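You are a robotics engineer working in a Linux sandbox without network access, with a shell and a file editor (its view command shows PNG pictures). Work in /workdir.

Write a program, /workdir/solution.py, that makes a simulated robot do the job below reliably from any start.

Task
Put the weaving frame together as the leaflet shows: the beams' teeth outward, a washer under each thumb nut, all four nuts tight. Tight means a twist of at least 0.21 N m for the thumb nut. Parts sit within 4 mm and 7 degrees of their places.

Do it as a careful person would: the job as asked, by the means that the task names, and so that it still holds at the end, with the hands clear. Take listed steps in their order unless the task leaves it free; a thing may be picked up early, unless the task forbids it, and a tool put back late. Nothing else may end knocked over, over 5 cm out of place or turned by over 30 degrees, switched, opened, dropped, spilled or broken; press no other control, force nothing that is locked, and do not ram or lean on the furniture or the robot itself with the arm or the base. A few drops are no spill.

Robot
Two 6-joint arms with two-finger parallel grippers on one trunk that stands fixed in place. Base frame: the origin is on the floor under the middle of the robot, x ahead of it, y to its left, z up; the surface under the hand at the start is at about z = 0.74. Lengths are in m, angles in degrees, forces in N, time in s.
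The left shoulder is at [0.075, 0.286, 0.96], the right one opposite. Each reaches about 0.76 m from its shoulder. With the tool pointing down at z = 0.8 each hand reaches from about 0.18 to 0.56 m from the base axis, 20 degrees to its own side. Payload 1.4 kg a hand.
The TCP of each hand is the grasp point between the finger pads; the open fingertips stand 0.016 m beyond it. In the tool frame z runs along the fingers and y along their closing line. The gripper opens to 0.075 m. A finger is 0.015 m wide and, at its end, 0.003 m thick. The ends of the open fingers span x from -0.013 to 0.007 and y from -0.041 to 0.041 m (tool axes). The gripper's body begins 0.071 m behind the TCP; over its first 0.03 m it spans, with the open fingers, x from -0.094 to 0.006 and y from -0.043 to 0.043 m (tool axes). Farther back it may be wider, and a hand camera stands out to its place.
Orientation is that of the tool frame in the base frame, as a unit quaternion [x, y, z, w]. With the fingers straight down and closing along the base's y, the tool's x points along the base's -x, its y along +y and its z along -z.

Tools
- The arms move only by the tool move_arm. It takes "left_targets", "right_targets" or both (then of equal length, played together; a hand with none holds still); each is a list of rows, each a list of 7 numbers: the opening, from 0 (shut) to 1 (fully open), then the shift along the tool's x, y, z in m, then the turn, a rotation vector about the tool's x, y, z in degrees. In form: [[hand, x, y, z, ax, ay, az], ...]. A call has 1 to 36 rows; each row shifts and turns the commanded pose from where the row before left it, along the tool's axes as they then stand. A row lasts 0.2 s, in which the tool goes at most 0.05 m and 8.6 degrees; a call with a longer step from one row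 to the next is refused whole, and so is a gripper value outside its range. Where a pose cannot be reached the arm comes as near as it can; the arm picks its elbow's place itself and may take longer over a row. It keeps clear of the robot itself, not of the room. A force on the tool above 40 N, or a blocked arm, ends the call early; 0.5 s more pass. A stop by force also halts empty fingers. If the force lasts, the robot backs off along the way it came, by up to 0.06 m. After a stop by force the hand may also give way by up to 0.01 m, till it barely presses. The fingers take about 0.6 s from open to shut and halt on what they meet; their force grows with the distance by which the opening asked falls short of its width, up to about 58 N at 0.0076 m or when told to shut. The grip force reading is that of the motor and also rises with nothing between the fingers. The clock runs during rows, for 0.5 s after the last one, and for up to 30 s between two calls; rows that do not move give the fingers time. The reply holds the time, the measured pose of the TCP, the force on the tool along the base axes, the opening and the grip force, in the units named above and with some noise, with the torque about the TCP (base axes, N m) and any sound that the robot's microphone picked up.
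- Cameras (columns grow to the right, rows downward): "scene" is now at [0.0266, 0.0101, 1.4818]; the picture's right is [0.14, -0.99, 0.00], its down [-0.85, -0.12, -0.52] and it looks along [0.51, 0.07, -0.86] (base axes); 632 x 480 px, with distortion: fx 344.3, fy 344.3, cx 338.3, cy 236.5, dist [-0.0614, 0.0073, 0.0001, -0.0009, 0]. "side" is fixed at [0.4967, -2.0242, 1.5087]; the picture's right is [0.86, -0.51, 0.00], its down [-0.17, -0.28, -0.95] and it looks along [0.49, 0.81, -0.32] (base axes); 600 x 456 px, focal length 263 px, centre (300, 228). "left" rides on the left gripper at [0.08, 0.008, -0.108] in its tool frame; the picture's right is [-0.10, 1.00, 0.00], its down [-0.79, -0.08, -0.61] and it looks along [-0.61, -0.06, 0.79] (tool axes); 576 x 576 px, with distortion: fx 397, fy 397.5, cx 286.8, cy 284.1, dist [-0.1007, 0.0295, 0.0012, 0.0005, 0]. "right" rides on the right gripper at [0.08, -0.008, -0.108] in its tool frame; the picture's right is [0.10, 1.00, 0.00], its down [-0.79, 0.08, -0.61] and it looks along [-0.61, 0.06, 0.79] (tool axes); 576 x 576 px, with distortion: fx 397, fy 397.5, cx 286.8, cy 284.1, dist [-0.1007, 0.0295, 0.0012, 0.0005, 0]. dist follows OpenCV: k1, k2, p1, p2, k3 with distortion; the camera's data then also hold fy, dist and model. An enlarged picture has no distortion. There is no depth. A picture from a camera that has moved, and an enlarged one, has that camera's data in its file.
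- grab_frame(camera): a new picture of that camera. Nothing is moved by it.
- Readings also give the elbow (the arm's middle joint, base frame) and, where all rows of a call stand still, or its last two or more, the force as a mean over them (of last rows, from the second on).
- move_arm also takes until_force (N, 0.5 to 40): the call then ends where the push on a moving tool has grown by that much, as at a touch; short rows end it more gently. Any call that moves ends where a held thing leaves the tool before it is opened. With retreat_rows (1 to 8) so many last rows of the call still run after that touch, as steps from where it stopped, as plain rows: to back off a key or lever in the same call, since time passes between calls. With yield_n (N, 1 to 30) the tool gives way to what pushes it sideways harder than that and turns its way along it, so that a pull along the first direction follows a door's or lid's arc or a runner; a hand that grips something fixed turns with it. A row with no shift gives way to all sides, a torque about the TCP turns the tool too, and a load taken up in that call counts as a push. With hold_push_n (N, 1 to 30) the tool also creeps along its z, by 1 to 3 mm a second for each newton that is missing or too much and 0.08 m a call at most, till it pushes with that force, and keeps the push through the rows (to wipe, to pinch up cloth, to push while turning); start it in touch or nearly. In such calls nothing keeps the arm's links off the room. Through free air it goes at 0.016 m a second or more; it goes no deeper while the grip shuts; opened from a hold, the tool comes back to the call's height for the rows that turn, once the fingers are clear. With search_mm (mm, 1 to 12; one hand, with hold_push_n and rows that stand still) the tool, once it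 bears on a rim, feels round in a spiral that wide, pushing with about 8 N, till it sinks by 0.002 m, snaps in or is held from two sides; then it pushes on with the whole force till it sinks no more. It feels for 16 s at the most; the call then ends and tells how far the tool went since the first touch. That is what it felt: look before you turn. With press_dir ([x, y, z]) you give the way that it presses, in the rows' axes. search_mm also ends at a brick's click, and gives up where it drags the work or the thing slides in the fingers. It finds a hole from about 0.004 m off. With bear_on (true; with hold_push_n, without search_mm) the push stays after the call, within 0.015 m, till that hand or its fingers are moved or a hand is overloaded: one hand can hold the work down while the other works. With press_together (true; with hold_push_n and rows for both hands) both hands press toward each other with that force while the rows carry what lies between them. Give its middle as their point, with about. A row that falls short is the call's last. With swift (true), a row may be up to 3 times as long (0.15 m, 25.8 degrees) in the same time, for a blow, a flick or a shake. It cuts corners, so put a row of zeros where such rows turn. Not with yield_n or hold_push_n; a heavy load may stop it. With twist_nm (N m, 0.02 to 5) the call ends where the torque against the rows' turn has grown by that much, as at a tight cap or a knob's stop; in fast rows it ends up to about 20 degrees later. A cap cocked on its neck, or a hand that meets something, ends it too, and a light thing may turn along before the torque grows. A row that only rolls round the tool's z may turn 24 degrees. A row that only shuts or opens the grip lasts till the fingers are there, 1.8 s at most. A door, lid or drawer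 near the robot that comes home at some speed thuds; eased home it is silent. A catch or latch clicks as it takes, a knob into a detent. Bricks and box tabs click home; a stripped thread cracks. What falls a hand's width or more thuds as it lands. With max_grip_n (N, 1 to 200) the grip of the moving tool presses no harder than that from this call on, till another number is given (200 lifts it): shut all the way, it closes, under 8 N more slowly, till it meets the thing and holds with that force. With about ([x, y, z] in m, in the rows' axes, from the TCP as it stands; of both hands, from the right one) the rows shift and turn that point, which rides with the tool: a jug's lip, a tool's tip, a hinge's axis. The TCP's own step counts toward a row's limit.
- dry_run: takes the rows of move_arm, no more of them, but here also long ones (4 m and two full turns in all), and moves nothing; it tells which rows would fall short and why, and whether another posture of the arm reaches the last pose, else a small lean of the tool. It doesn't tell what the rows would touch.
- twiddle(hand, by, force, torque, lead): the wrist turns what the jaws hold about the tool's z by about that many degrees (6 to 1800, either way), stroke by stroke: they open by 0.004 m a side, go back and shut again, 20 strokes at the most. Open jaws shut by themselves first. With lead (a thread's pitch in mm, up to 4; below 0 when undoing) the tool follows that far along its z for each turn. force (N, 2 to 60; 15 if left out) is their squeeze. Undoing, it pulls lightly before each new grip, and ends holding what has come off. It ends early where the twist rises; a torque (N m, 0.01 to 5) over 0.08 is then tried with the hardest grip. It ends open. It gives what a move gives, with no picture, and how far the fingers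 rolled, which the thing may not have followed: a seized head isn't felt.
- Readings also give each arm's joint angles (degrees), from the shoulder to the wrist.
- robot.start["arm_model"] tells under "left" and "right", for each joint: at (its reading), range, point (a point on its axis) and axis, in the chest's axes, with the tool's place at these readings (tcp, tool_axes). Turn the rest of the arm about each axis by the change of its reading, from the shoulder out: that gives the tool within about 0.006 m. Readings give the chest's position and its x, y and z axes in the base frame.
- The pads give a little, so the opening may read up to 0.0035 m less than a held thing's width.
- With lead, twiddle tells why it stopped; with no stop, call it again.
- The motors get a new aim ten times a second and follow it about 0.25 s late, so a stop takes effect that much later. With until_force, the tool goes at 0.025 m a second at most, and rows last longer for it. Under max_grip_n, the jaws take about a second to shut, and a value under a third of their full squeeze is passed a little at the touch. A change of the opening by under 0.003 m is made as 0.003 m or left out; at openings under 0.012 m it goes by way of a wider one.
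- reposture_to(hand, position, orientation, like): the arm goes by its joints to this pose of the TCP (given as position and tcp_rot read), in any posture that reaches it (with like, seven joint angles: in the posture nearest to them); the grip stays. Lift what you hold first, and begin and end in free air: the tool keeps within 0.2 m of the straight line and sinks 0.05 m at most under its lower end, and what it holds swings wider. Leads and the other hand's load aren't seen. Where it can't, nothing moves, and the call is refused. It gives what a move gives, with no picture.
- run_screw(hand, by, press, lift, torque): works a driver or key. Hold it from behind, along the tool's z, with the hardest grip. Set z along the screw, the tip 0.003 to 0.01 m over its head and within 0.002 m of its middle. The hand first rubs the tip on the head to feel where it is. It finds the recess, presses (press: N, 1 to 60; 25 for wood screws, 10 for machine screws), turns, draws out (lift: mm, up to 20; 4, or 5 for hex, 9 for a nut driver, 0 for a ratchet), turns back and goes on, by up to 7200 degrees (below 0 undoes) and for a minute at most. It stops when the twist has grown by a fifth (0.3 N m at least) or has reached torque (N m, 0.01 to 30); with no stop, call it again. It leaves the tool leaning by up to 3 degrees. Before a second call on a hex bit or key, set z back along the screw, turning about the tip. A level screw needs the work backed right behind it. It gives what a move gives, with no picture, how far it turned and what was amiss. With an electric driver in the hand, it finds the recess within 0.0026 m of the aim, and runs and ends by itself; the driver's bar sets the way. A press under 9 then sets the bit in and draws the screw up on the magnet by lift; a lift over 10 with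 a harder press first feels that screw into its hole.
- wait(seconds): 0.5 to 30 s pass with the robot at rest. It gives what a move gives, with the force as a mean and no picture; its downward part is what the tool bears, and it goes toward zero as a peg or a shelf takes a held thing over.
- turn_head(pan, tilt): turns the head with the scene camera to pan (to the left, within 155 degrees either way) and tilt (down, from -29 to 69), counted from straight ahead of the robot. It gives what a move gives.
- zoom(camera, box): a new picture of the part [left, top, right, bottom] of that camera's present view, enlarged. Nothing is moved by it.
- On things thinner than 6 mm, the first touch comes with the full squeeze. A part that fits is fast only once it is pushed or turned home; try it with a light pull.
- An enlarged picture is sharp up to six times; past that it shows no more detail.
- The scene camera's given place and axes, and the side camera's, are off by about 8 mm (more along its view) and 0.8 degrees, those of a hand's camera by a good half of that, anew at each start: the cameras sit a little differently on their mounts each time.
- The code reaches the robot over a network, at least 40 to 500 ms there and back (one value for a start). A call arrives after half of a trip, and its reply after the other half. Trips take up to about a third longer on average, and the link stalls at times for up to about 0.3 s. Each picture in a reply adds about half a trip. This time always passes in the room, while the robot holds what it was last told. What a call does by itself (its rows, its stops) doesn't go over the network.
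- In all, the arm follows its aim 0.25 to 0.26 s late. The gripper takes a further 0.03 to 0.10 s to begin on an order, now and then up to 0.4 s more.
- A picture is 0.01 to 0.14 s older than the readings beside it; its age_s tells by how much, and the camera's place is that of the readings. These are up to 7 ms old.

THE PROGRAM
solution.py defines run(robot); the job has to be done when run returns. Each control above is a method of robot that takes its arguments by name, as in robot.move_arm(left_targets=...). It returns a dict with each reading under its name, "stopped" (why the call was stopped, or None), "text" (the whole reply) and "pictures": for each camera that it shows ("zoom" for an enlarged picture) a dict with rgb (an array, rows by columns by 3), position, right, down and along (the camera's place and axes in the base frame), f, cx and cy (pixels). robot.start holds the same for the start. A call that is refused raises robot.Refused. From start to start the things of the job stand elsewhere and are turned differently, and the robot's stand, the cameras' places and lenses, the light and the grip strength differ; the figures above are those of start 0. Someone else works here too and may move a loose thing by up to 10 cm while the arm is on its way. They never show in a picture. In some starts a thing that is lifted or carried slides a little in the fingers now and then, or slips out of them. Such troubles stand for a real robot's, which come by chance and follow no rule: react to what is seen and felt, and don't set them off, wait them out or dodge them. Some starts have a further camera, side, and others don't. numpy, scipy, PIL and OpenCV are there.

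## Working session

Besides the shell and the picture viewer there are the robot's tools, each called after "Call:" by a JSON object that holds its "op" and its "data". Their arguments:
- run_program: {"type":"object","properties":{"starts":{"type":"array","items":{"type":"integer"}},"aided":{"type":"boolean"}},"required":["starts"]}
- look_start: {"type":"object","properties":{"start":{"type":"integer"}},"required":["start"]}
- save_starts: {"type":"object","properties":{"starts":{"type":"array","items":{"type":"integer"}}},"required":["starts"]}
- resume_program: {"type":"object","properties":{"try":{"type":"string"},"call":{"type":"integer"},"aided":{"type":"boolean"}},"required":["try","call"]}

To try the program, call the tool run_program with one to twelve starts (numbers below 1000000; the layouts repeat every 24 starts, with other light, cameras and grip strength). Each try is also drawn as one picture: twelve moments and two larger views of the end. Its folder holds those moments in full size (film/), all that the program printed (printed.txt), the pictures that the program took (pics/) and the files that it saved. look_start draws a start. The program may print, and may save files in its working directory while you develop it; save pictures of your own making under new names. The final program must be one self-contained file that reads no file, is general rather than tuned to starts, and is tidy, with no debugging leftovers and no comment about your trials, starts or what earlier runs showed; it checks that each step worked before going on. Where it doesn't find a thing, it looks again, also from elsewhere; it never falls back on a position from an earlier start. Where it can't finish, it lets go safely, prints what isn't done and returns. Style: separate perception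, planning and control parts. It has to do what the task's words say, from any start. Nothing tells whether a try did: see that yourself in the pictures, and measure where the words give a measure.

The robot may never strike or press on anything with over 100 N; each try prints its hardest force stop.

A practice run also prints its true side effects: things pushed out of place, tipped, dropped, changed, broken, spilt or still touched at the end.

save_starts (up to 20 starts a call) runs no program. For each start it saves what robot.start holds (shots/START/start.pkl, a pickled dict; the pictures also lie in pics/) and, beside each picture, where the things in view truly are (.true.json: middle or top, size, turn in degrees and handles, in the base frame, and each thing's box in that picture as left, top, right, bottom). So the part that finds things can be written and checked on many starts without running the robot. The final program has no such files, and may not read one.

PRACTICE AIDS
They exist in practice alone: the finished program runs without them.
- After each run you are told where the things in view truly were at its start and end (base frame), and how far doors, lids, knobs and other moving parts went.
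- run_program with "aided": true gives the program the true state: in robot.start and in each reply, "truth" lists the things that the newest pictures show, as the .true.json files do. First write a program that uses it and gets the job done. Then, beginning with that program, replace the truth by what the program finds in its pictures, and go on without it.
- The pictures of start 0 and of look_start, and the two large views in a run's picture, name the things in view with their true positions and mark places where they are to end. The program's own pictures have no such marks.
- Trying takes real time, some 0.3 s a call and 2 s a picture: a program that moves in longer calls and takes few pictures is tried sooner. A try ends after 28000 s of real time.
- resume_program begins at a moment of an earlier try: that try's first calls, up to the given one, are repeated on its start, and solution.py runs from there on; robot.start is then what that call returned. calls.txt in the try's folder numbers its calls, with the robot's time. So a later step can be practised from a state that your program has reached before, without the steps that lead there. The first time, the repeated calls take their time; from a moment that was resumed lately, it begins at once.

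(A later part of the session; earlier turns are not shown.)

```bash
cd /workdir; cat src/30_vision.py
```

```text
# ======================================================================================
# Perception: pictures, and fitting the edges of shapes to them
# ======================================================================================
class Picture:
    """A picture with its lens. Camera axes: x to the right, y down, z along the view."""

    def __init__(self, data):
        self.rgb = np.asarray(data["rgb"], np.uint8)
        self.smooth = cv2.GaussianBlur(self.rgb.astype(np.float32), (0, 0), 0.7)
        self.height, self.width = self.rgb.shape[:2]
        self.focal = np.array([data["f"], data.get("fy") or data["f"]], float)
        self.centre = np.array([data["cx"], data["cy"]], float)
        self.dist = np.zeros(5) if data.get("dist") is None else np.array(data["dist"], float)
        self.white = np.array([220.0, 195, 150])
        axes = np.c_[data["right"], data["down"], data["along"]]
        self.read_pose = frame(data["position"], Rotation.from_matrix(axes).as_matrix())

    def project(self, points):
        """Pixels of points given in camera axes."""
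        x, y = np.clip(points[:, :2] / np.maximum(points[:, 2:], 1e-3), -1.8, 1.8).T
        k1, k2, p1, p2, k3 = self.dist
        r2 = x * x + y * y
        radial = 1 + r2 * (k1 + r2 * (k2 + r2 * k3))
        bent = np.c_[x * radial + 2 * p1 * x * y + p2 * (r2 + 2 * x * x),
                     y * radial + p1 * (r2 + 2 * y * y) + 2 * p2 * x * y]
        return bent * self.focal + self.centre

    def rays(self, pixels):
        """Lines of sight of pixels, in camera axes, with z = 1."""
        pixels = np.atleast_2d(pixels).astype(float)
        rays = np.c_[(pixels - self.centre) / self.focal, np.ones(len(pixels))]
        for _ in range(8):
            rays[:, :2] += (pixels - self.project(rays)) / self.focal
        return rays

    def holds(self, pixels, border=3):
        return ((pixels >= border) & (pixels <= [self.width - 1 - border, self.height - 1 - border])).all(1)

    def may_show(self, shape, T):
        """Whether any of a shape, at pose T in camera axes, can be in the picture."""
        centre = apply(T, shape.centre)
        half = np.maximum(self.centre, [self.width, self.height] - self.centre) / self.focal * 1.2
        return bool(np.all(np.abs(centre[:2]) - half * centre[2] < shape.radius * np.hypot(1, half)))

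    def colours(self, pixels):
        """Colours at an array of pixels (..., 2)."""
        grid = pixels.reshape(len(pixels), -1, 2).astype(np.float32)
        found = cv2.remap(self.smooth, grid, None, cv2.INTER_LINEAR, borderMode=cv2.BORDER_REPLICATE)
        return found.reshape(pixels.shape[:-1] + (3,))

    def meets(self, camera, pixels, height):
        """Where the lines of sight of pixels meet a level plane."""
        rays = self.rays(pixels) @ camera[:3, :3].T
        return camera[:3, 3] + rays * ((height - camera[2, 3]) / np.minimum(rays[:, 2:], -0.05))

    def likeness(self, colours, palette):
        """How well colours (..., 3) suit a part's palette, from 0 to 1; `white` is the board's colour here."""
        red, green, blue = np.moveaxis(np.log((colours + 3) / (self.white + 3), dtype=np.float32), -1, 0)
        best = 0
        for ranges in palette:
            inside = [np.minimum(value - low, high - value) / blur
                      for value, (low, high), blur in zip((red - green, blue - green, green), ranges, (0.05, 0.05, 0.15))]
            best = np.maximum(best, np.clip(np.min(inside, 0) + 0.7, 0, 1))
        return best

    def shows(self, camera, points):
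        """Colours at points of the room (..., 3); black outside the picture."""
        seen = apply(inverse(camera), points.reshape(-1, 3))
        pixels = self.project(seen)
        inside = (self.holds(pixels, 0) & (seen[:, 2] > 0)).reshape(points.shape[:-1] + (1,))
        return self.colours(pixels.reshape(points.shape[:-1] + (2,))) * inside


def mosaic(tiles):
    """Joins enlarged pictures of one view into one picture."""
    focal = float(np.median([tile["f"] for tile in tiles]))
    spans = [(np.array([[0, 0], tile["rgb"].shape[1::-1]]) - [tile["cx"], tile["cy"]]) * focal / tile["f"]
             for tile in tiles]
    low = np.min([span[0] for span in spans], 0)
    size = tuple(int(n) for n in np.max([span[1] for span in spans], 0) - low)
    total, weight = np.zeros(size[::-1] + (3,), np.float32), np.zeros(size[::-1], np.float32)
    for tile, span in zip(tiles, spans):
        warp = np.c_[np.eye(2) * focal / tile["f"], span[0] - low]
        inward = cv2.distanceTransform(np.pad(np.ones(tile["rgb"].shape[:2], np.uint8)[2:-2, 2:-2], 2), cv2.DIST_C, 3)
        share = cv2.warpAffine(inward, warp, size)
        total += cv2.warpAffine(tile["rgb"], warp, size, flags=cv2.INTER_CUBIC) * share[..., None]
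        weight += share
    rgb = total / np.maximum(weight, 1e-6)[..., None]
    return Picture(dict(tiles[0], rgb=rgb.round(), f=focal, cx=-low[0], cy=-low[1]))


def hidden(points, scenery):
    """Which points (camera axes) the scenery hides: a list of (shape, pose in camera axes, growth)."""
    lost = np.zeros(len(points), bool)
    rays, ranges = unit(points), np.linalg.norm(points, axis=1)

    def passing(index, centre, radius):
        along = np.clip(rays[index] @ centre, 0, ranges[index])
        return index[np.linalg.norm(rays[index] * along[:, None] - centre, axis=1) < radius]

    for shape, T, grow in scenery:
        near = passing(np.flatnonzero(~lost), apply(T, shape.centre), shape.radius + 2 * abs(grow))
        if len(near):
            back = inverse(T)
            for solid in shape.solids:
                index = passing(near, apply(T, solid.centre), solid.radius + 2 * abs(grow))
                if len(index):
                    lost[index] |= solid.blocks(apply(back, points[index]), back[:3, 3], grow)
    return lost


class Trace:
    """Points on the visible edges of a shape in one picture, and the picture's edges near them."""
    CHOICES = 3
    MODEL_ERROR = 0.17 * MM

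    def __init__(self, picture, shape, T, scenery, spacing=5.0):
        """T is the shape's pose in camera axes."""
        self.picture = picture
        eye = inverse(T)[:3, 3]
        sight = unit(eye - (shape.a + shape.b) / 2)
        first, second = (sight * shape.first).sum(1), (sight * shape.second).sum(1)
        outline = (first > 0) != (second > 0)
        shown = np.flatnonzero(outline | ~shape.round & (np.maximum(first, second) > 0.05))
        a, b = apply(T, shape.a[shown]), apply(T, shape.b[shown])
        length = np.linalg.norm(picture.project(a) - picture.project(b), axis=1)
        length[np.maximum(a[:, 2], b[:, 2]) < 0.02] = 0
        marks = np.r_[0, np.cumsum(np.minimum(length, 4000))]
        stations = np.arange(spacing / 2, marks[-1], spacing)
        which = np.searchsorted(marks, stations) - 1
        edge = shown[which]
        share = (stations - marks[which]) / (marks[which + 1] - marks[which])
        run = shape.b[edge] - shape.a[edge]
        local = shape.a[edge] + run * share[:, None]
        seen = apply(T, local)
        keep = np.flatnonzero(picture.holds(picture.project(seen)) & (seen[:, 2] > 0.02))
        keep = keep[~hidden(seen[keep], scenery)]
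        self.edge, self.share, self.local = edge[keep], share[keep], local[keep]
        self.weight, self.outline, self.distinct = shape.weight[self.edge], outline[self.edge], shape.distinct[self.edge]
        self.pixels = picture.project(seen[keep])
        along = unit(picture.project(apply(T, self.local + unit(run[keep]) * 1e-4)) - self.pixels)
        self.normals = np.c_[along[:, 1], -along[:, 0]]
        outward = (shape.first + shape.second)[self.edge]
        out = picture.project(apply(T, self.local + outward * 1e-4)) - self.pixels
        self.normals *= np.where((out * self.normals).sum(1) < 0, -1, 1)[:, None]

    def __len__(self):
        return len(self.local)

    def beside(self, distance):
        """Pixels at a distance outside the shape's outline, or inside if that is negative."""
        return (self.pixels + self.normals * distance)[self.outline]

    def search(self, reach):
        """Finds the strongest edges within reach (pixels) to either side of each point."""
        reach = int(math.ceil(reach))
        offsets = np.arange(-reach - 2, reach + 3)
        line = self.pixels[:, None] + self.normals[:, None] * offsets[:, None]
        along = self.normals[:, None, ::-1] * [1.5, -1.5]
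        strips = [self.picture.colours(line + along * k) for k in (-1, 0, 1)]
        profile = sum(strips) / 3
        slope = np.linalg.norm(profile[:, 2:] - profile[:, :-2], axis=2) / 2
        askew = np.linalg.norm(strips[2] - strips[0], axis=2)[:, 2:-2] / 3
        before, here, after = slope[:, :-2], slope[:, 1:-1], slope[:, 2:]
        peak = (here >= before) & (here > after) & (here > 3) & (askew < 0.6 * here) & self.picture.holds(
            line[:, 2:-2].reshape(-1, 2), 2).reshape(here.shape)
        place = offsets[2:-2] + 0.5 * (before - after) / np.minimum(before - 2 * here + after, -1e-6)
        strength = np.where(peak, here, 0)
        best = np.argsort(-strength, axis=1)[:, :self.CHOICES]
        self.strength = np.take_along_axis(strength, best, 1)
        self.places = np.take_along_axis(place, best, 1) + (self.pixels * self.normals).sum(1)[:, None]

    def equations(self, T, tolerance):
        """Misfits (pixels) at pose T, their weights, and their slopes for shifts in camera axes."""
        seen = apply(T, self.local)
        misfits = (self.picture.project(seen) * self.normals).sum(1)[:, None] - self.places
        allowed = np.hypot(tolerance, self.MODEL_ERROR * self.picture.focal[0] / seen[:, 2:])
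        trust = self.strength / (self.strength + 8) / (1 + (misfits / allowed) ** 2) ** 2
        pick = trust.argmax(1)[:, None]
        misfit, trust = np.take_along_axis(misfits, pick, 1)[:, 0], np.take_along_axis(trust, pick, 1)[:, 0]
        scale = self.normals * self.picture.focal / seen[:, 2:]
        slope = np.c_[scale, -(scale * seen[:, :2]).sum(1) / seen[:, 2]]
        return misfit, trust * self.weight * (self.distinct | (tolerance < 1)), slope, seen


class Relief:
    """How strongly a picture shows edges of each direction, blurred so that a rough outline finds them."""
    DIRECTIONS = 8

    def __init__(self, picture, step):
        """Step is the size of its cells, in pixels."""
        self.step = step
        size = (picture.width // step, picture.height // step)
        self.small = cv2.resize(picture.smooth[:size[1] * step, :size[0] * step], size, interpolation=cv2.INTER_AREA)
        dx, dy = cv2.Sobel(self.small, -1, 1, 0) / 8, cv2.Sobel(self.small, -1, 0, 1) / 8
        angles = np.arange(self.DIRECTIONS) * math.pi / self.DIRECTIONS
        across = np.array([np.linalg.norm(dx * math.cos(a) + dy * math.sin(a), axis=2) for a in angles])
        edges = np.maximum(across - np.roll(across, self.DIRECTIONS // 2, 0), 0)
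        self.maps = np.array([cv2.GaussianBlur(e / (e + 10), (0, 0), 0.8) for e in edges])

    def sums(self, maps, layers, pixels, weights, shifts):
        """The weighted mean of the maps over some points, for each shift (in cells) of those."""
        cells = np.round((pixels + 0.5) / self.step - 0.5).astype(np.int32)
        x = np.clip(cells[:, :1] + shifts[:, 0], 0, maps.shape[2] - 1)
        y = np.clip(cells[:, 1:] + shifts[:, 1], 0, maps.shape[1] - 1)
        return weights @ maps[layers[:, None], y, x] / max(weights.sum(), 1e-9)

    def match(self, traces, shifts):
        pixels, normals, weights = (np.concatenate([getattr(t, name) for t in traces])
                                    for name in ("pixels", "normals", "weight"))
        layers = np.round(np.arctan2(normals[:, 1], normals[:, 0]) * self.DIRECTIONS / math.pi).astype(int)
        return self.sums(self.maps, layers % self.DIRECTIONS, pixels, weights.astype(np.float32), shifts)


def shifts_within(span, step=1):
    line = np.arange(-(int(span) // step) * step, int(span) + 1, step, dtype=np.int32)
    return np.stack(np.meshgrid(line, line), -1).reshape(-1, 2)


def rounds(doubt):
    """The (reach, tolerance) in pixels of each round of a fit that may start off by so many pixels."""
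    reach = min(max(doubt, 6.0), 36.0)
    return [(r, r / 2.4) for r in reach / 2.0 ** np.arange(4) if r > 4.4] + [(3, 0.9)]


class Unknown:
    """A pose to be fitted, with what is known of it before, and the shapes that move with it."""

    def __init__(self, pose, spread=None, pieces=()):
        self.prior, self.pose, self.spread, self.pieces = pose, pose, spread, list(pieces)
        self.stiffness = np.eye(6) * 1e12 if spread is None else np.linalg.inv(spread)
        self.count = self.support = 0.0   # of its edge points: how many are in view, how well they match
        self.presence = 0.0               # the like for its outline, which shows in any light: about 1 if it is there
        self.rim = np.zeros((0, 2))       # pixels just inside its outline


class Fit:
    """Fits the pose of a camera's carrier, and of the things that it sees, to the edges in a picture."""
    WORTH = 0.25   # of one edge point, per square pixel: neighbours err alike
    BLUR = 0.6     # pixels by which a whole outline may seem swollen or shrunk

    def __init__(self, picture, viewer, mount, things, screens=(), spacing=5.0):
        """Screens are shapes that only hide: (shape, pose in camera axes, growth)."""
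        self.picture, self.viewer, self.mount, self.spacing = picture, viewer, mount, spacing
        self.things, self.screens = list(things), list(screens)

    def traces(self, spacing=None):
        back = inverse(self.viewer.pose @ self.mount)
        pieces = [(i, shape, local, back @ thing.pose @ local)
                  for i, thing in enumerate(self.things) for shape, local in thing.pieces]
        scenery = self.screens + [(shape, T, -0.1 * MM) for _, shape, _, T in pieces]
        found = [(i, local, Trace(self.picture, shape, T, scenery, spacing or self.spacing))
                 for i, shape, local, T in pieces if self.picture.may_show(shape, T)]
        return [item for item in found if len(item[2])]

    def run(self, schedule):
        unknowns = [self.viewer] + self.things
        for reach, tolerance in schedule:
            traces = self.traces()
            for _, _, trace in traces:
                trace.search(reach)
            for _ in range(5):
                H, g = self.normal_equations(traces, tolerance)
                for unknown, step in zip(unknowns, np.linalg.solve(H, -g).reshape(-1, 6)):
                    unknown.pose = nudged(unknown.pose, step)
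        spread = np.linalg.inv(H)
        for i, unknown in enumerate(unknowns):
            unknown.spread = spread[6 * i:6 * i + 6, 6 * i:6 * i + 6]
        for i, thing in enumerate(self.things):
            thing.rim = np.concatenate([np.zeros((0, 2))] + [trace.beside(-2.5) for j, _, trace in traces if j == i])
        self.viewer.count = sum(thing.count for thing in self.things)
        self.viewer.support = sum(thing.count * thing.support for thing in self.things) / max(self.viewer.count, 1e-9)
        return self

    def normal_equations(self, traces, tolerance):
        unknowns = [self.viewer] + self.things
        H, g = np.zeros((6 * len(unknowns),) * 2), np.zeros(6 * len(unknowns))
        for i, unknown in enumerate(unknowns):
            H[6 * i:6 * i + 6, 6 * i:6 * i + 6] = unknown.stiffness
            g[6 * i:6 * i + 6] = unknown.stiffness @ step_between(unknown.prior, unknown.pose)
        camera = self.viewer.pose @ self.mount
        counts, matched = np.zeros((2, len(self.things), 2))
        for i, local, trace in traces:
            pose = self.things[i].pose
            misfit, weight, slope, seen = trace.equations(inverse(camera) @ pose @ local, tolerance)
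            slope, points = slope @ camera[:3, :3].T, apply(camera, seen)
            J = np.c_[-slope, np.cross(slope, points - self.viewer.pose[:3, 3]),
                      slope, np.cross(points - pose[:3, 3], slope)]
            index = np.r_[0:6, 6 * i + 6:6 * i + 12]
            worth = self.WORTH * weight
            swelling = worth * trace.outline / math.sqrt(worth @ trace.outline + self.BLUR ** -2)
            H[np.ix_(index, index)] += J.T @ (J * worth[:, None]) - np.outer(swelling @ J, swelling @ J)
            g[index] += J.T @ (misfit * worth) - (swelling @ J) * (swelling @ misfit)
            emphasis = np.c_[np.ones(len(trace)), np.where(trace.outline, 1, 0.25) * trace.distinct]
            counts[i] += trace.weight @ emphasis
            matched[i] += weight @ emphasis
        for thing, count, match in zip(self.things, counts, matched):
            thing.count, thing.support = count[0], match[0] / max(count[0], 1e-9)
            thing.presence = match[1] / max(count[1], 8) / 0.65
        return H, g

    def sweep(self, span):
        """Likely poses of the viewer when the picture may be off by up to span pixels, best first."""
        relief, shifts = Relief(self.picture, 4), shifts_within(span / 4)
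        start, found = self.viewer.pose, []
        for roll, advance in itertools.product((-6, -4, -2, 0, 2, 4, 6), (-14, 0, 14)):
            camera = start @ self.mount @ at(z=advance, yaw=roll)
            self.viewer.pose = camera @ inverse(self.mount)
            traces = [trace for _, _, trace in self.traces(12)]
            if traces:
                scores = relief.match(traces, shifts)
                x, y = shifts[scores.argmax()] * relief.step / self.picture.focal
                found.append((scores.max(), camera @ frame(R=rot([y, -x, 0])) @ inverse(self.mount)))
        self.viewer.pose = start
        return [pose for _, pose in sorted(found, key=lambda item: -item[0])]
```

```bash
cd /workdir; cat src/32_finding.py
```

```text
# ======================================================================================
# Perception: finding the board and the parts
# ======================================================================================
SURE, LIKELY, STILL_THERE = 0.85, 0.6, 0.45   # marks of a fit


def level_grid(T, half_x, half_y, cell):
    """Points of the plane z = 0 of a frame, as an array (x, y, 3)."""
    x, y = np.meshgrid(np.arange(-half_x, half_x + 1e-9, cell), np.arange(-half_y, half_y + 1e-9, cell), indexing="ij")
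    return apply(T, np.stack([x, y, 0 * x], -1))


def find_board(picture):
    """The board's rough pose: the rectangle of its size that is lighter than its surroundings all round."""
    cell, band = 0.005, 3
    half = np.round(BOARD_HALF / cell).astype(int)
    best = (12.0, None)
    for yaw in range(-30, 31, 2):
        origin = frame((0.5, 0, BOARD_TOP)) @ turn(EZ, yaw)
        points = level_grid(origin, 0.45, 0.85, cell)
        red = picture.shows(picture.read_pose, points)[..., 0]
        rises = []
        for axis, size in ((0, (2 * half[1], band)), (1, (band, 2 * half[0]))):
            strip = cv2.blur(red, size)
            rises += [np.roll(strip, side * (half[axis] - 2), axis) - np.roll(strip, side * (half[axis] + 2), axis)
                      for side in (-1, 1)]
        score = (np.min(rises, 0) + np.mean(rises, 0))[half[0]:-half[0], half[1]:-half[1]] / 2
        if score.max() > best[0]:
            x, y = np.unravel_index(score.argmax(), score.shape) + half
            best = (score.max(), frame(points[x, y], origin[:3, :3]))
    return best[1]


def set_white(picture, camera, board, scenery=()):
    """Takes the board's colour in this picture as its white, if enough of the board shows."""
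    points = level_grid(board, 0.15, 0.41, 0.008).reshape(-1, 3)
    colours = picture.shows(camera, points[None])[0]
    lit = np.flatnonzero((colours[:, 0] > 90) & (colours[:, 2] < colours[:, 1]))
    lit = lit[~hidden(apply(inverse(camera), points[lit]), scenery)]
    plain = lit[colours[lit].max(1) < 250]
    if len(plain) > 30:
        tint = np.median(colours[plain] / colours[plain, 1:2], 0)
        picture.white = tint * np.median(colours[lit, 2]) / tint[2]


def mark_of(part, kind, picture):
    """How well a fitted part agrees with the picture in edges and colour: about 1 if it is really there."""
    if part.count < 10 or not len(part.rim):
        return 0.0
    colour = picture.likeness(picture.colours(part.rim[None]), kind.colours).mean()
    return float(part.support * (0.6 + 0.8 * colour) / kind.contrast)


def attitudes(kind, any_tilt):
    """Rotations to try for a part: the ways it can lie, at all headings, or else all tilts."""
    if not any_tilt:
        step = min(15.0, math.degrees(5 * MM / kind.shape.radius))
        return [(turn(EZ, yaw) @ rest)[:3, :3] for rest in kind.rests for yaw in kind.headings(rest, step)]
    small = kind.shape.radius < 0.05
    tilts = np.arange(18, 91 if kind is WASHER else 180, 18) if small else (9, 18, 28)
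    rolls = kind.headings(kind.rests[0], 30 if kind is NUT else 18 if small else 4)
    return [(turn((math.cos(a), math.sin(a), 0), tilt) @ turn(EZ, roll))[:3, :3] for tilt in tilts for roll in rolls
            for a in np.linspace(0, 2 * math.pi, 4 + int(16 * math.sin(math.radians(tilt))), endpoint=False)]


class Finder:
    """Finds parts in one picture whose camera pose is known."""

    def __init__(self, picture, camera, board, screens=()):
        self.picture, self.camera, self.board, self.screens = picture, camera, board, list(screens)
        self.back = inverse(camera)
        ahead = picture.meets(camera, np.array([picture.width, picture.height]) / 2, BOARD_TOP)[0]
        scale = picture.focal[0] / apply(self.back, ahead)[2]
        self.relief = Relief(picture, max(1, int(round(1.3 * MM * scale))))
        self.cell = self.relief.step / scale
        self.scenery, self.terrain = [], None

    def find(self, kind, wanted, known, guesses):
        """Up to `wanted` more parts of a kind; guesses are tried first, as (pose, lies flat, bonus on its mark)."""
        known, found = list(known), []
        self.take_in(known)
        likeness = self.picture.likeness(self.relief.small, kind.colours)

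        def accept(candidates, least):
            for mark, body in sorted(candidates, key=lambda item: -item[0]):
                if mark > least and len(found) < wanted and not any(overlap(body, other) for other in known + found):
                    found.append(body)
            self.take_in(known + found)

        doubtful = []
        for pose, level, bonus in guesses:
            mark, body = self.judge(kind, pose, level, 1.5)
            doubtful += [(mark + bonus, body)] if level else [(mark - 0.1, body)] + self.settle(kind, body.pose)
        accept(doubtful, SURE)
        for any_tilt in (False, True):
            tried = []
            while len(found) < wanted and len(tried) < wanted + (1 if any_tilt else 4):
                fresh = [seed for seed in self.seeds(kind, found + known)
                         if all(np.linalg.norm(seed - old) > 8 * self.relief.step for old in tried)]
                if not fresh:
                    break
                tried.append(fresh[0])
                doubtful += self.search(kind, fresh[0], likeness, any_tilt)
                accept(doubtful, SURE)
        accept(doubtful, LIKELY)
        return found

    def find_frame(self, pieces, near):
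        """The best fit of the base with what is seated on it, as (shape, pose in its frame), flat and near a pose."""
        def fitted(pose, doubt):
            whole = Unknown(pose, lying_spread(8, 4), pieces)
            Fit(self.picture, Unknown(self.camera), np.eye(4), [whole], self.screens).run(rounds(doubt))
            return whole

        relief, shifts, rough = Relief(self.picture, 3 * self.relief.step), shifts_within(6), []
        for yaw, spot in itertools.product(range(-36, 37, 3), level_grid(np.eye(4), 0.12, 0.12, 0.04).reshape(-1, 3)):
            pose = shifted(near @ turn(EZ, yaw), spot)
            scores = relief.match([Trace(self.picture, shape, self.back @ pose @ local, [], 3 * relief.step)
                                   for shape, local in pieces if shape.radius > 0.1], shifts)
            middle = self.picture.project(apply(self.back, pose[None, :3, 3]))
            moved = self.picture.meets(self.camera, middle + shifts[scores.argmax()] * relief.step, pose[2, 3])
            rough.append((scores.max(), frame(moved[0], pose[:3, :3])))
        fits = [fitted(near, 6)] + [fitted(pose, 14) for _, pose in sorted(rough, key=lambda item: -item[0])[:8]]
        return max(fits, key=lambda whole: whole.presence)

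    def take_in(self, bodies):
        self.scenery = self.screens + [(b.kind.shape, self.back @ b.pose, -0.1 * MM) for b in [self.board] + bodies]
        self.terrain = Terrain().with_bodies([self.board] + bodies).grown(-Terrain.CELL)

    def seeds(self, kind, bodies):
        """Pixels where the kind's colour gathers on or near the board, away from the known bodies."""
        likeness = self.picture.likeness(self.relief.small, kind.colours[:1])
        free = np.ones(likeness.shape, np.uint8)
        for body in bodies:
            for solid in body.kind.shape.solids:
                outline = self.picture.project(apply(self.back @ body.pose, solid.corners)) / self.relief.step
                cv2.fillConvexPoly(free, cv2.convexHull(outline.astype(np.int32)), 0)
        radius = kind.shape.radius / self.cell
        mass = cv2.GaussianBlur(likeness * cv2.erode(free, np.ones((3, 3))), (0, 0), radius * 0.45)
        peaks = np.argwhere((mass == cv2.dilate(mass, np.ones((int(radius) | 1,) * 2))) & (mass > 0.06))
        if not len(peaks):
            return []
        pixels = (peaks[:, ::-1] + 0.5) * self.relief.step
        spots = apply(inverse(self.board.pose), self.picture.meets(self.camera, pixels, BOARD_TOP + 0.01))
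        off = np.linalg.norm(np.maximum(np.abs(spots[:, :2]) - BOARD_HALF, 0), axis=1)
        rank = mass[tuple(peaks.T)] / (1 + (off / 0.04) ** 2)
        return [pixels[i] for i in np.argsort(-rank) if off[i] < 0.16]

    def search(self, kind, seed, likeness, any_tilt):
        """The best few fits of a part near a pixel, as (mark, body)."""
        span = kind.shape.radius * 0.6 / self.cell + 3
        shifts = shifts_within(span, 1 if span < 14 else 2)
        middle = self.picture.meets(self.camera, seed, BOARD_TOP + 0.012)[0]
        rough = []
        for R in attitudes(kind, any_tilt):
            pose = frame(middle - R @ kind.shape.centre, R)
            trace = Trace(self.picture, kind.shape, self.back @ pose, [], (3 + span / 12) * self.relief.step)
            if trace.outline.sum() > 5:
                inner, outer = (self.relief.sums(likeness[None], np.zeros(len(rim), int), rim, np.ones(len(rim)), shifts)
                                for rim in (trace.beside(k * self.relief.step) for k in (-2, 3)))
                scores = self.relief.match([trace], shifts) + 0.25 * (inner - 0.5 * outer)
                moved = self.picture.meets(self.camera, seed + shifts[scores.argmax()] * self.relief.step, middle[2])
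                rough.append((scores.max(), shifted(pose, moved[0] - middle)))
        rough.sort(key=lambda item: -item[0])
        fitted = [self.refine(kind, pose, spread_of(4, 9), []) for _, pose in rough[:12 if any_tilt else 5]]
        fitted.sort(key=lambda item: -item[0])
        return [result for _, unknown in fitted[:2] for result in self.settle(kind, unknown.pose)]

    def refine(self, kind, pose, spread, scenery):
        part = Unknown(pose, spread, [(kind.shape, np.eye(4))])
        Fit(self.picture, Unknown(self.camera), np.eye(4), [part], scenery, 3).run(rounds(6) * 2)
        whole = Trace(self.picture, kind.shape, self.back @ part.pose, [], 3).weight.sum()
        return mark_of(part, kind, self.picture) * min(1.0, 0.6 + 0.6 * part.count / max(whole, 1)), part

    def judge(self, kind, pose, level, leeway_mm):
        spread = lying_spread(leeway_mm, 3) if level else spread_of(leeway_mm, 4)
        mark, part = self.refine(kind, pose, spread, self.scenery)
        body = Body(kind, part.pose, level)
        if not level:
            sight = unit(body.middle - self.camera[:3, 3]) * 6 * MM
            body.spread[:3, :3] += np.outer(sight, sight)
        return mark, body

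    def settle(self, kind, pose):
        """A part's fits when it is slid along the line of sight until it rests on something."""
        axis = EZ if kind.axis is None else kind.axis
        ups = np.array([(rest @ spin)[2, :3] for rest in kind.rests for spin in kind.spins])
        up = ups[(ups @ pose[2, :3]).argmax()]
        if kind.axis is not None and not axis @ EZ:
            up = unit(pose[2, :3] - axis * (pose[2, :3] @ axis))
        middle = apply(pose, kind.shape.centre)
        lean = angle_between(pose[:3, :3] @ up, EZ)
        tries = [(pose, False)] if lean > 2.5 else []
        if lean < 10:
            tries.append((turned_about(pose, middle, aligning(pose[:3, :3] @ up, EZ)), True))
        results = []
        for pose, level in tries:
            under = Terrain.underside(kind.shape, pose)
            under = under[np.argsort(under[:, 2])][::max(1, len(under) // 600)]
            slides = unit(middle - self.camera[:3, 3]) * np.arange(-70, 40, 0.5)[:, None] * MM
            gaps = self.terrain.clearance(under + slides[:, None])
            for i in np.flatnonzero((gaps[:-1] > 0) & (gaps[1:] <= 0) & (gaps[:-1] < 2 * MM))[-2:]:
                mark, body = self.judge(kind, shifted(pose, slides[i] - EZ * gaps[i]), level, 1)
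                results.append((mark + 0.06 * level, body))
        return results


def overlap(one, other):
    """Whether two bodies would be inside each other."""
    if np.linalg.norm(one.middle - other.middle) > one.kind.shape.radius + other.kind.shape.radius:
        return False
    if one.kind is other.kind:
        return np.linalg.norm(one.middle - other.middle) < 0.015
    return other.kind.shape.distance(apply(inverse(other.pose), one.middle[None]))[0] < -5 * MM
```

```bash
cd /workdir; cat src/34_tracking.py src/40_kinematics.py
```

```text
# ======================================================================================
# Perception: keeping the scene and the hands up to date
# ======================================================================================
class Setback(Exception):
    """A step has not worked out; the scene has to be looked over again."""


def obstacles(picture, camera, scene):
    """A height map of what stands beside and behind the board: wherever the bench's own colour is hidden."""
    terrain = Terrain()
    cells = np.stack(np.mgrid[0:Terrain.SIZE[0]:2, 0:Terrain.SIZE[1]:2], -1) * Terrain.CELL + Terrain.CORNER
    points = np.insert(cells, 2, BENCH_TOP, axis=2)
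    local = apply(inverse(scene.board.pose), points)
    beyond = (np.abs(local[..., :2]) - BOARD_HALF).max(-1)
    logs = np.log(picture.shows(camera, points) + 3)
    tint = logs[..., [0, 2]] - logs[..., 1:2]
    bench = np.median(tint[(beyond > 0.01) & (beyond < 0.03)], 0)
    hidden_bench = (np.linalg.norm(tint - bench, axis=2) > 0.17) & (beyond > 0.012) & (local[..., 0] > -0.12)
    for part in scene.parts:
        outline = picture.meets(camera, picture.project(apply(inverse(camera) @ part.pose, part.kind.shape.corners)), BENCH_TOP)
        hull = cv2.convexHull(((outline[:, 1::-1] - Terrain.CORNER[::-1]) / Terrain.CELL / 2).astype(np.int32))
        hidden_bench &= cv2.fillConvexPoly(np.ones(beyond.shape, np.uint8), hull, 0) > 0
    taken = cv2.morphologyEx(hidden_bench.astype(np.uint8), cv2.MORPH_OPEN, np.ones((7, 7))) > 0
    behind = (local[..., 0] > BOARD_HALF[0]) & (np.abs(local[..., 1]) < BOARD_HALF[1]) | (local[..., 0] > 0.3)
    inward = cv2.distanceTransform(taken.astype(np.uint8), cv2.DIST_L2, 3) * 2 * Terrain.CELL
    heights = BENCH_TOP + taken * np.where(behind, 0.36, np.clip(0.04 + inward, 0.062, 0.11))
    heights[(cells[..., 0] < 0.12) & (np.abs(cells[..., 1]) < 0.17)] = 1.3   # the robot's own trunk
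    terrain.heights[:] = np.kron(heights, np.ones((2, 2)))
    return terrain


def finger_mount(pictures, mount):
    """The hand camera's pose in the tool frame, corrected by where the open fingertips show in its pictures."""
    lens = pictures[0]
    grey = np.sort([picture.smooth.max(2) for picture in pictures], axis=0)[-2]
    tips = np.array([[5.5, -38.8, 16], [5.5, 38.8, 16]]) * MM
    roots = np.array([[0, -42, -40], [0, 42, -40]]) * MM
    back, rays = inverse(mount), []
    for tip, root in zip(tips, roots):
        expected, neck, inside = lens.project(apply(back, [tip, tip * [1, 1.05, 0], root]))
        ahead = unit(expected - neck)
        across = np.array([ahead[1], -ahead[0]])
        along, aside = np.arange(-70, 50, 0.2), np.arange(-50, 50, 0.2)
        grid = expected + along[:, None, None] * ahead + aside[:, None] * across
        patch = cv2.remap(grey, grid.astype(np.float32), None, cv2.INTER_LINEAR)
        level = (np.percentile(patch, 5) + np.percentile(patch, 80)) / 2
        labels = cv2.connectedComponents((patch < level).astype(np.uint8))[1]
        finger = labels == np.bincount(labels[0], labels[0] > 0).argmax()
        end = np.flatnonzero(finger.any(1)).max()
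        section = aside[finger[max(end - 14, 0)]]
        if end > len(along) - 5 or not 5 < np.ptp(section) < 14:
            return None
        rays.append(unit(lens.rays(expected + along[end] * ahead + section.mean() * across)[0]) @ mount[:3, :3].T)
    planes = [np.eye(3) - np.outer(ray, ray) for ray in rays]
    position = np.linalg.solve(sum(planes), sum(plane @ tip for plane, tip in zip(planes, tips)))
    return frame(position, mount[:3, :3]) if np.linalg.norm(position - mount[:3, 3]) < 0.025 else None


class Eyes:
    """Takes pictures and brings the scene and the arms' calibration up to date with them."""
    TILE = np.array([158, 120])

    def __init__(self, robot, scene):
        self.robot, self.scene = robot, scene

    def picture(self, camera, box=None):
        if box is None:
            return self.robot.grab_frame(camera=camera)["pictures"][camera]
        return self.robot.zoom(camera=camera, box=[int(edge) for edge in box])["pictures"]["zoom"]

    def find_board(self):
        """Turns the head to the board and fixes the board's pose, which all else is measured against."""
        for pan, tilt in ((8, 57), (35, 55), (-25, 55), (8, 40)):
            self.robot.turn_head(pan=pan, tilt=tilt)
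            picture = Picture(self.picture("scene"))
            rough = find_board(picture)
            for pose in () if rough is None else (rough, rough @ turn(EZ, 180)):
                board = Unknown(pose, lying_spread(20, 2), [(BOARD.shape, np.eye(4))])
                viewer = Unknown(picture.read_pose, spread_of(9, 0.8))
                Fit(picture, viewer, np.eye(4), [board], spacing=3).run(rounds(12))
                if board.support > 0.42:
                    self.scene.board = Body(BOARD, board.pose)
                    self.robot.turn_head(pan=heading(board.pose[:3, 3] - viewer.pose[:3, 3]), tilt=57)
                    return
        raise Setback("the board is not in sight")

    def survey(self):
        """Finds the base and all loose parts with the scene camera."""
        scene = self.scene
        whole = Picture(self.picture("scene"))
        board = Unknown(scene.board.pose, None, [(BOARD.shape, np.eye(4))])
        viewer = Unknown(whole.read_pose, spread_of(12, 1))
        Fit(whole, viewer, np.eye(4), [board], spacing=3).run(rounds(20))
        region = level_grid(scene.board.pose @ at(10), 0.23, 0.55, 0.01).reshape(-1, 3)
        pixels = whole.project(apply(inverse(viewer.pose), region))
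        low, high = np.maximum(pixels.min(0), 0), np.minimum(pixels.max(0), [whole.width, whole.height])
        counts = np.ceil((high - low - 8) / (self.TILE - 8)).astype(int)
        corners = itertools.product(*(np.linspace(a, b, n) for a, b, n in zip(low, high - self.TILE, counts)))
        close = mosaic([self.picture("scene", np.r_[corner, corner + self.TILE]) for corner in corners])
        Fit(close, viewer, np.eye(4), [board]).run(rounds(12))
        if board.support < 0.35:
            scene.board = None
            raise Setback("the board does not show where it was")
        set_white(close, viewer.pose, scene.board.pose)
        finder = Finder(close, viewer.pose, scene.board)
        self.find_base(finder)
        for part in scene.seated(BAR) + scene.seated(BLOCK) + scene.seated(COMB):   # nothing holds these down
            finder.take_in([scene.base] + [other for other in scene.seated() if other is not part])
            if finder.judge(part.kind, part.pose, True, 1.5)[0] < LIKELY:
                part.set_loose()
        earlier = scene.loose()
        scene.parts = [part for part in scene.parts if part not in earlier]
        self.find_parts(finder, earlier)
        scene.surroundings = obstacles(whole, viewer.pose, scene)

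    def find_base(self, finder):
        scene = self.scene
        base = scene.base or Body(BASE, scene.board.pose @ BASE.holders[0])
        found = finder.find_frame([(BASE.shape, np.eye(4))] + [(p.kind.shape, p.local) for p in scene.seated()], base.pose)
        if found.presence < 0.5:
            raise Setback("the base is not in sight")
        scene.base, base.local, base.spread = base, found.pose, lying_spread(1, 1.5)

    def find_parts(self, finder, earlier=(), kinds=(BEAM, COMB, BLOCK, BAR, NUT, WASHER)):
        """Adds to the scene the missing parts that a finder can see."""
        scene = self.scene
        for kind in kinds:
            seats = [scene.place_pose(kind, place) @ at(z=kind.thread / MM) for place in scene.vacant(kind)]
            guesses = [(pose, True, 0.15) for pose in seats + [scene.board.pose @ holder for holder in kind.holders]]
            guesses += [(part.pose, part.level, 0.0) for part in earlier if part.kind is kind]
            if scene.missing(kind):
                for part in finder.find(kind, scene.missing(kind), [scene.base] + scene.parts, guesses):
                    scene.parts.append(part)
                    scene.seat(part)

    def screens(self, arm, camera):
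        """What hides the bench from a hand's camera: the hands, and what this one holds."""
        screens = [(arm.shape, inverse(arm.mount), 2.5 * MM)]
        screens.append((arm.partner.shape, inverse(camera) @ arm.partner.pose, 6 * MM))
        if arm.load is not None:
            screens.append((arm.load.kind.shape, inverse(arm.mount) @ arm.load.local, 1.5 * MM))
        return screens

    def look(self, arm, focus=None, pressing=False):
        """Takes a picture with a hand's camera and goes over it."""
        return self.go_over(arm, Picture(self.picture(arm.side)), focus, pressing)

    def go_over(self, arm, picture, focus=None, pressing=False):
        """Updates the hand, its load and the things in its picture; returns the focus's mark.

        A hand that presses on something bends, so the arm's calibration does not learn from it.
        """
        scene = self.scene
        tool, spread = arm.calibration.estimate()
        spread = spread + spread_of(2, 0.5) * pressing
        bodies = [scene.board, scene.base] + scene.loose() + [p for p in scene.seated() if p is focus]
        bodies = [b for b in bodies if b in (scene.board, scene.base)
                  or picture.may_show(b.kind.shape, inverse(tool @ arm.mount) @ b.pose)]

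        def prepared(start):
            things = [Unknown(b.pose, self.leeway(b, b is focus), [(b.kind.shape, np.eye(4))]) for b in bodies]
            things[1].pieces += [(p.kind.shape, p.local) for p in scene.seated() if p is not focus]
            viewer = Unknown(tool, spread)
            viewer.pose = start
            return Fit(picture, viewer, arm.mount, things, self.screens(arm, start @ arm.mount))

        doubt = 3 * picture.focal[0] / 0.17 * math.sqrt(np.trace(spread[:3, :3]) / 3 + (0.8 * MM) ** 2)
        fit = prepared(tool).run(rounds(doubt + picture.focal[0] / 60))
        if doubt > 25 or fit.viewer.support < 0.33:
            starts = prepared(tool).sweep(min(max(2 * doubt, 40), 130))[:3]
            fits = [prepared(start).run(rounds(14) + rounds(30)) for start in starts]
            fit = max([fit] + fits, key=lambda f: f.viewer.support)
        if fit.viewer.support < 0.25 and fit.viewer.count > 40:
            raise Setback(f"the {arm.side} hand's picture does not match the scene")
        if fit.things[1].count > 120 and fit.things[1].presence < 0.4:
            raise Setback("the base is not where it was")
        if not pressing:
            arm.calibration.learn(fit.viewer.pose, fit.viewer.spread)
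        arm.bend = step_between(arm.calibration.estimate()[0], fit.viewer.pose)
        camera = fit.viewer.pose @ arm.mount
        picture.white = arm.lens.white
        covers = [(b.kind.shape, inverse(camera) @ b.pose, 2 * MM) for b in bodies + scene.seated()]
        set_white(picture, camera, scene.board.pose, fit.screens + covers[1:])
        arm.lens.white, arm.view = picture.white, picture
        marks = {}
        for body, thing in zip(bodies[1:], fit.things[1:]):
            marks[body] = thing.presence
            if thing.presence > (STILL_THERE if body is focus else LIKELY):
                body.put(thing.pose, body.carrier)
                body.spread = thing.spread
        if arm.load is not None:
            marks[arm.load] = self.fit_load(arm, picture, camera)
        return marks.get(focus, 0.0)

    @staticmethod
    def leeway(body, in_focus):
        """The covariance that a body's pose starts a fit with."""
        if body.kind is BOARD:
            return None
        shift = 3 if body.kind is BAR and body.level else 1 if in_focus else 0.2
        turning = math.degrees(shift * MM / body.kind.shape.radius)
        return body.spread + (lying_spread if body.level else spread_of)(shift, turning)

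    def fit_load(self, arm, picture, camera):
        """Updates how the load sits in the fingers, where it may have slid; returns its mark."""
        load, scene = arm.load, self.scene
        screens = [(arm.shape, inverse(arm.mount), 0.8 * MM)]
        screens += [(b.kind.shape, inverse(camera) @ b.pose, -0.2 * MM) for b in [scene.board, scene.base] + scene.seated()]
        shape, back = load.kind.shape, inverse(arm.mount)

        def fitted(start, spread):
            part = Unknown(load.local, spread, [(shape, np.eye(4))])
            part.pose = start
            Fit(picture, Unknown(np.eye(4)), arm.mount, [part], screens, 3).run(rounds(7))
            return part

        pivot = EZ * 0.012
        falling, swinging = np.r_[arm.pose[2, :3] * [1, 0, 1], 0, 0, 0], np.r_[np.cross(EY, load.local[:3, 3] - pivot), EY]
        sliding = np.array([falling * 4 * MM, np.r_[EZ, 0, 0, 0] * 1.5 * MM, swinging * 0.2])
        sliding = sliding.T @ sliding
        part = fitted(load.local, load.spread + sliding * 0.003 + spread_of(0.05, 0.2))
        relief, rough = Relief(picture, 2), []
        shifts = np.array(list(itertools.product((-1, 0, 1), range(-16, 17))), np.int32)
        for tilt in np.arange(-6, 7) * 2.2 * MM / shape.radius:
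            pose = turned_about(load.local, pivot, EY * tilt)
            trace = Trace(picture, shape, back @ pose, screens + [(shape, back @ pose, -0.1 * MM)], 4)
            if len(trace):
                scores = relief.match([trace], shifts)
                slide = shifts[scores.argmax(), 1] * relief.step / picture.focal[1] * apply(back, pivot)[2]
                rough.append((scores.max(), shifted(pose, arm.mount[:3, 1] * [slide, 0, slide])))
        for pose in [load.local] + [pose for _, pose in sorted(rough, key=lambda item: -item[0])[:3]]:
            slid = fitted(pose, load.spread + sliding + spread_of(0.4, 1))
            margin = 0.1 + 0.015 * gap(part.pose, slid.pose)[1]
            if slid.presence > max(part.presence + margin, LIKELY):
                part = slid
        if part.presence > STILL_THERE:
            load.local, load.spread = part.pose, part.spread
        return part.presence

    def finder(self, arm):
        """A finder for a hand's last picture."""
        camera = arm.pose @ arm.mount
        return Finder(arm.view, camera, self.scene.board, self.screens(arm, camera))

    def find_again(self, arm, part):
        """Searches a hand's last picture for a loose part that is not as it was thought to be; True if it shows."""
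        scene, finder = self.scene, self.finder(arm)
        others = [scene.base] + [p for p in scene.loose() + scene.seated() if p is not part]
        found = finder.find(part.kind, 1, others, [(part.pose, part.level, 0.0)])
        for body in found:
            part.local, part.level, part.spread = body.local, body.level, body.spread
        return bool(found)
# ======================================================================================
# The arms' kinematics
# ======================================================================================
class Linkage:
    """Closed-form kinematics of one arm: a swivel, three pitch joints, a wrist yaw and a roll."""

    def __init__(self, model, chest):
        point = np.array(model["point"], float) + chest
        self.swivel = np.r_[point[0, :2], point[1, 2]]
        self.offset = np.linalg.norm(point[1] - self.swivel)
        upper, fore = point[3] - point[1], point[4] - point[3]
        self.upper, self.fore = np.linalg.norm(upper), np.linalg.norm(fore)
        self.straight = model["at"][3] - angle_between(upper, fore)
        axes = np.array(model["tool_axes"], float).T
        wrist = point[6] + axes[:, 2] * (axes[:, 2] @ (point[5] - point[6]))
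        self.link = np.linalg.norm(wrist - point[4])
        self.wrist = axes.T @ (wrist - chest - model["tcp"])
        self.limits = np.array(model["range"], float)[[0, 1, 3, 4, 5, 6]]
        self.limits[0], self.limits[4] = (-140, 140), self.limits[4] - 90

    def solve(self, poses):
        """For tool poses (n, 4, 4): joint angles in degrees, and each joint's point and axis."""
        R = poses[:, :3, :3]
        wrist = poses[:, :3, 3] + R @ self.wrist
        out = wrist - self.swivel
        azimuth = np.arctan2(out[:, 1], out[:, 0])
        radial = np.c_[np.cos(azimuth), np.sin(azimuth), 0 * azimuth]
        across = np.cross(EZ, radial)
        z = R[:, :, 2]
        pitch = np.arctan2((z * radial).sum(1), -z[:, 2])
        yaw = np.arcsin(np.clip((z * across).sum(1), -1, 1))
        forward = np.hypot(out[:, 0], out[:, 1]) - self.offset - self.link * np.sin(pitch)
        rise = out[:, 2] + self.link * np.cos(pitch)
        cosine = (forward ** 2 + rise ** 2 - self.upper ** 2 - self.fore ** 2) / (2 * self.upper * self.fore)
        bend = np.arccos(np.clip(cosine, -1, 1))
        lean = np.arctan2(forward, rise) - np.arctan2(self.fore * np.sin(bend), self.upper + self.fore * np.cos(bend))
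        yaw_axis = radial * np.cos(pitch)[:, None] + EZ * np.sin(pitch)[:, None]
        roll = np.arctan2((R[:, :, 1] * yaw_axis).sum(1), -(R[:, :, 0] * yaw_axis).sum(1))
        angles = np.degrees(np.c_[azimuth, lean, bend, math.pi - pitch - lean - bend, yaw, roll])
        angles[:, 2:4] += self.straight, -self.straight
        shoulder = self.swivel + radial * self.offset
        elbow = shoulder + self.upper * (radial * np.sin(lean)[:, None] + EZ * np.cos(lean)[:, None])
        knuckle = shoulder + radial * forward[:, None] + EZ * rise[:, None]
        points = np.stack([self.swivel + 0 * shoulder, shoulder, elbow, knuckle, wrist, wrist], 1)
        axes = np.stack([EZ + 0 * across, across, across, across, yaw_axis, z], 1)
        return angles, points, axes

    def angles(self, pose):
        return self.solve(pose[None])[0][0]

    def pose(self, angles):
        """The tool pose at six joint angles."""
        azimuth, lean, bend, wrist, yaw, roll = np.radians(angles + np.array([0, 0, -1, 1, 0, 0]) * self.straight)
        radial = np.array([math.cos(azimuth), math.sin(azimuth), 0])
        across = np.cross(EZ, radial)
        upper, fore, link = (radial * math.sin(a) + EZ * math.cos(a) for a in np.cumsum([lean, bend, wrist]))
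        centre = self.swivel + radial * self.offset + upper * self.upper + fore * self.fore + link * self.link
        z = link * math.cos(yaw) + across * math.sin(yaw)
        x = np.cross(across, link)
        R = np.c_[x, np.cross(z, x), z] @ rot(EZ * roll)
        return frame(centre - R @ self.wrist, R)

    def margin(self, poses):
        """How many degrees the joints keep from their limits, and the elbow from being nearly straight."""
        angles = self.solve(np.asarray(poses).reshape(-1, 4, 4))[0]
        free = np.minimum(angles - self.limits[:, 0], self.limits[:, 1] - angles).min(1)
        return np.minimum(free, (angles[:, 2] - self.straight - 16) / 2)


class Calibration:
    """Learns from the hand camera's fixes how the true tool pose differs from the one that is read.

    The unknowns, in a Kalman filter: joint offsets, sag under gravity, play in the gears, the shoulder's
    and the tool's mounting, and a small local remainder that fades as the hand moves on.
    """
    PLAY = 0.12   # degrees
    MASS_CENTRE = np.array([-0.04, 0, -0.11])
    LOCAL = np.r_[[1.0 * MM] * 3, np.radians([0.2] * 3)]
    JITTER = np.r_[[0.15 * MM] * 3, np.radians([0.04] * 3)]

    def __init__(self, linkage):
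        self.linkage = linkage
        self.values = np.r_[np.zeros(6), np.radians([0, 1.2, 2.5, 7, 10, 1.5, self.PLAY]), np.zeros(23)]
        self.spread = np.diag(np.r_[np.radians([2.5] * 6), np.radians([0, 1, 2, 5, 7, 2]),
                                    np.radians([0.04] + [0.06] * 5), [8 * MM] * 3, np.radians([0.5, 0.5, 1]),
                                    [1.5 * MM] * 3, np.radians([0.5] * 3), self.LOCAL] ** 2)
        self.reading, self.slack = None, np.zeros(6)

    def slack_after(self, slack, start, end):
        """Where the gears stand within their play (-1 to 1) after a move between two readings."""
        return np.clip(slack + (self.linkage.angles(end) - self.linkage.angles(start)) / self.PLAY, -1, 1)

    def basis(self, reading, slack):
        """How each unknown shifts and turns the tool."""
        _, points, axes = (a[0] for a in self.linkage.solve(reading[None]))
        tcp, R = reading[:3, 3], reading[:3, :3]
        joints = np.c_[np.cross(axes, tcp - points), axes].T
        load = (np.cross(apply(reading, self.MASS_CENTRE) - points, -EZ) * axes).sum(1)
        shoulder = np.eye(6)
        shoulder[:3, 3:] = -skew(tcp - points[0])
        return np.c_[joints, joints * load, joints * -slack, shoulder, np.kron(np.eye(2), R), np.eye(6)]

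    def follow(self, reading):
        """Takes note of a new reading."""
        if self.reading is not None:
            distance, angle = gap(self.reading, reading)
            if distance < 0.25 * MM and angle < 0.06:
                return
            self.slack = self.slack_after(self.slack, self.reading, reading)
            kept = np.r_[np.ones(30), np.full(6, math.exp(-distance / 0.25 - angle / 50))]
            self.values *= kept
            self.spread *= np.outer(kept, kept)
            self.spread[30:, 30:] += np.diag((1 - kept[30:] ** 2) * self.LOCAL ** 2 + self.JITTER ** 2)
        self.reading = reading

    def estimate(self):
        """The true tool pose now, and its covariance."""
        F = self.basis(self.reading, self.slack)
        return nudged(self.reading, F @ self.values), F @ self.spread @ F.T

    def learn(self, pose, spread):
        """Takes in the tool pose and covariance that a picture has made of the estimate."""
        F = self.basis(self.reading, self.slack)
        before = F @ self.spread @ F.T
        gain = self.spread @ F.T @ np.linalg.inv(before)
        self.values += gain @ (step_between(self.reading, pose) - F @ self.values)
        self.spread -= gain @ (before - spread) @ gain.T

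    def readings_for(self, poses):
        """What has to be read, one after the other, for the tool to be at these true poses."""
        readings, last, slack = [], self.reading, self.slack
        for pose in poses:
            reading = pose
            for _ in range(6):
                now = self.slack_after(slack, last, reading)
                error = self.basis(reading, now) @ self.values
                reading = nudged(pose, -error)
            readings.append(reading)
            last, slack = reading, now
        return readings
```

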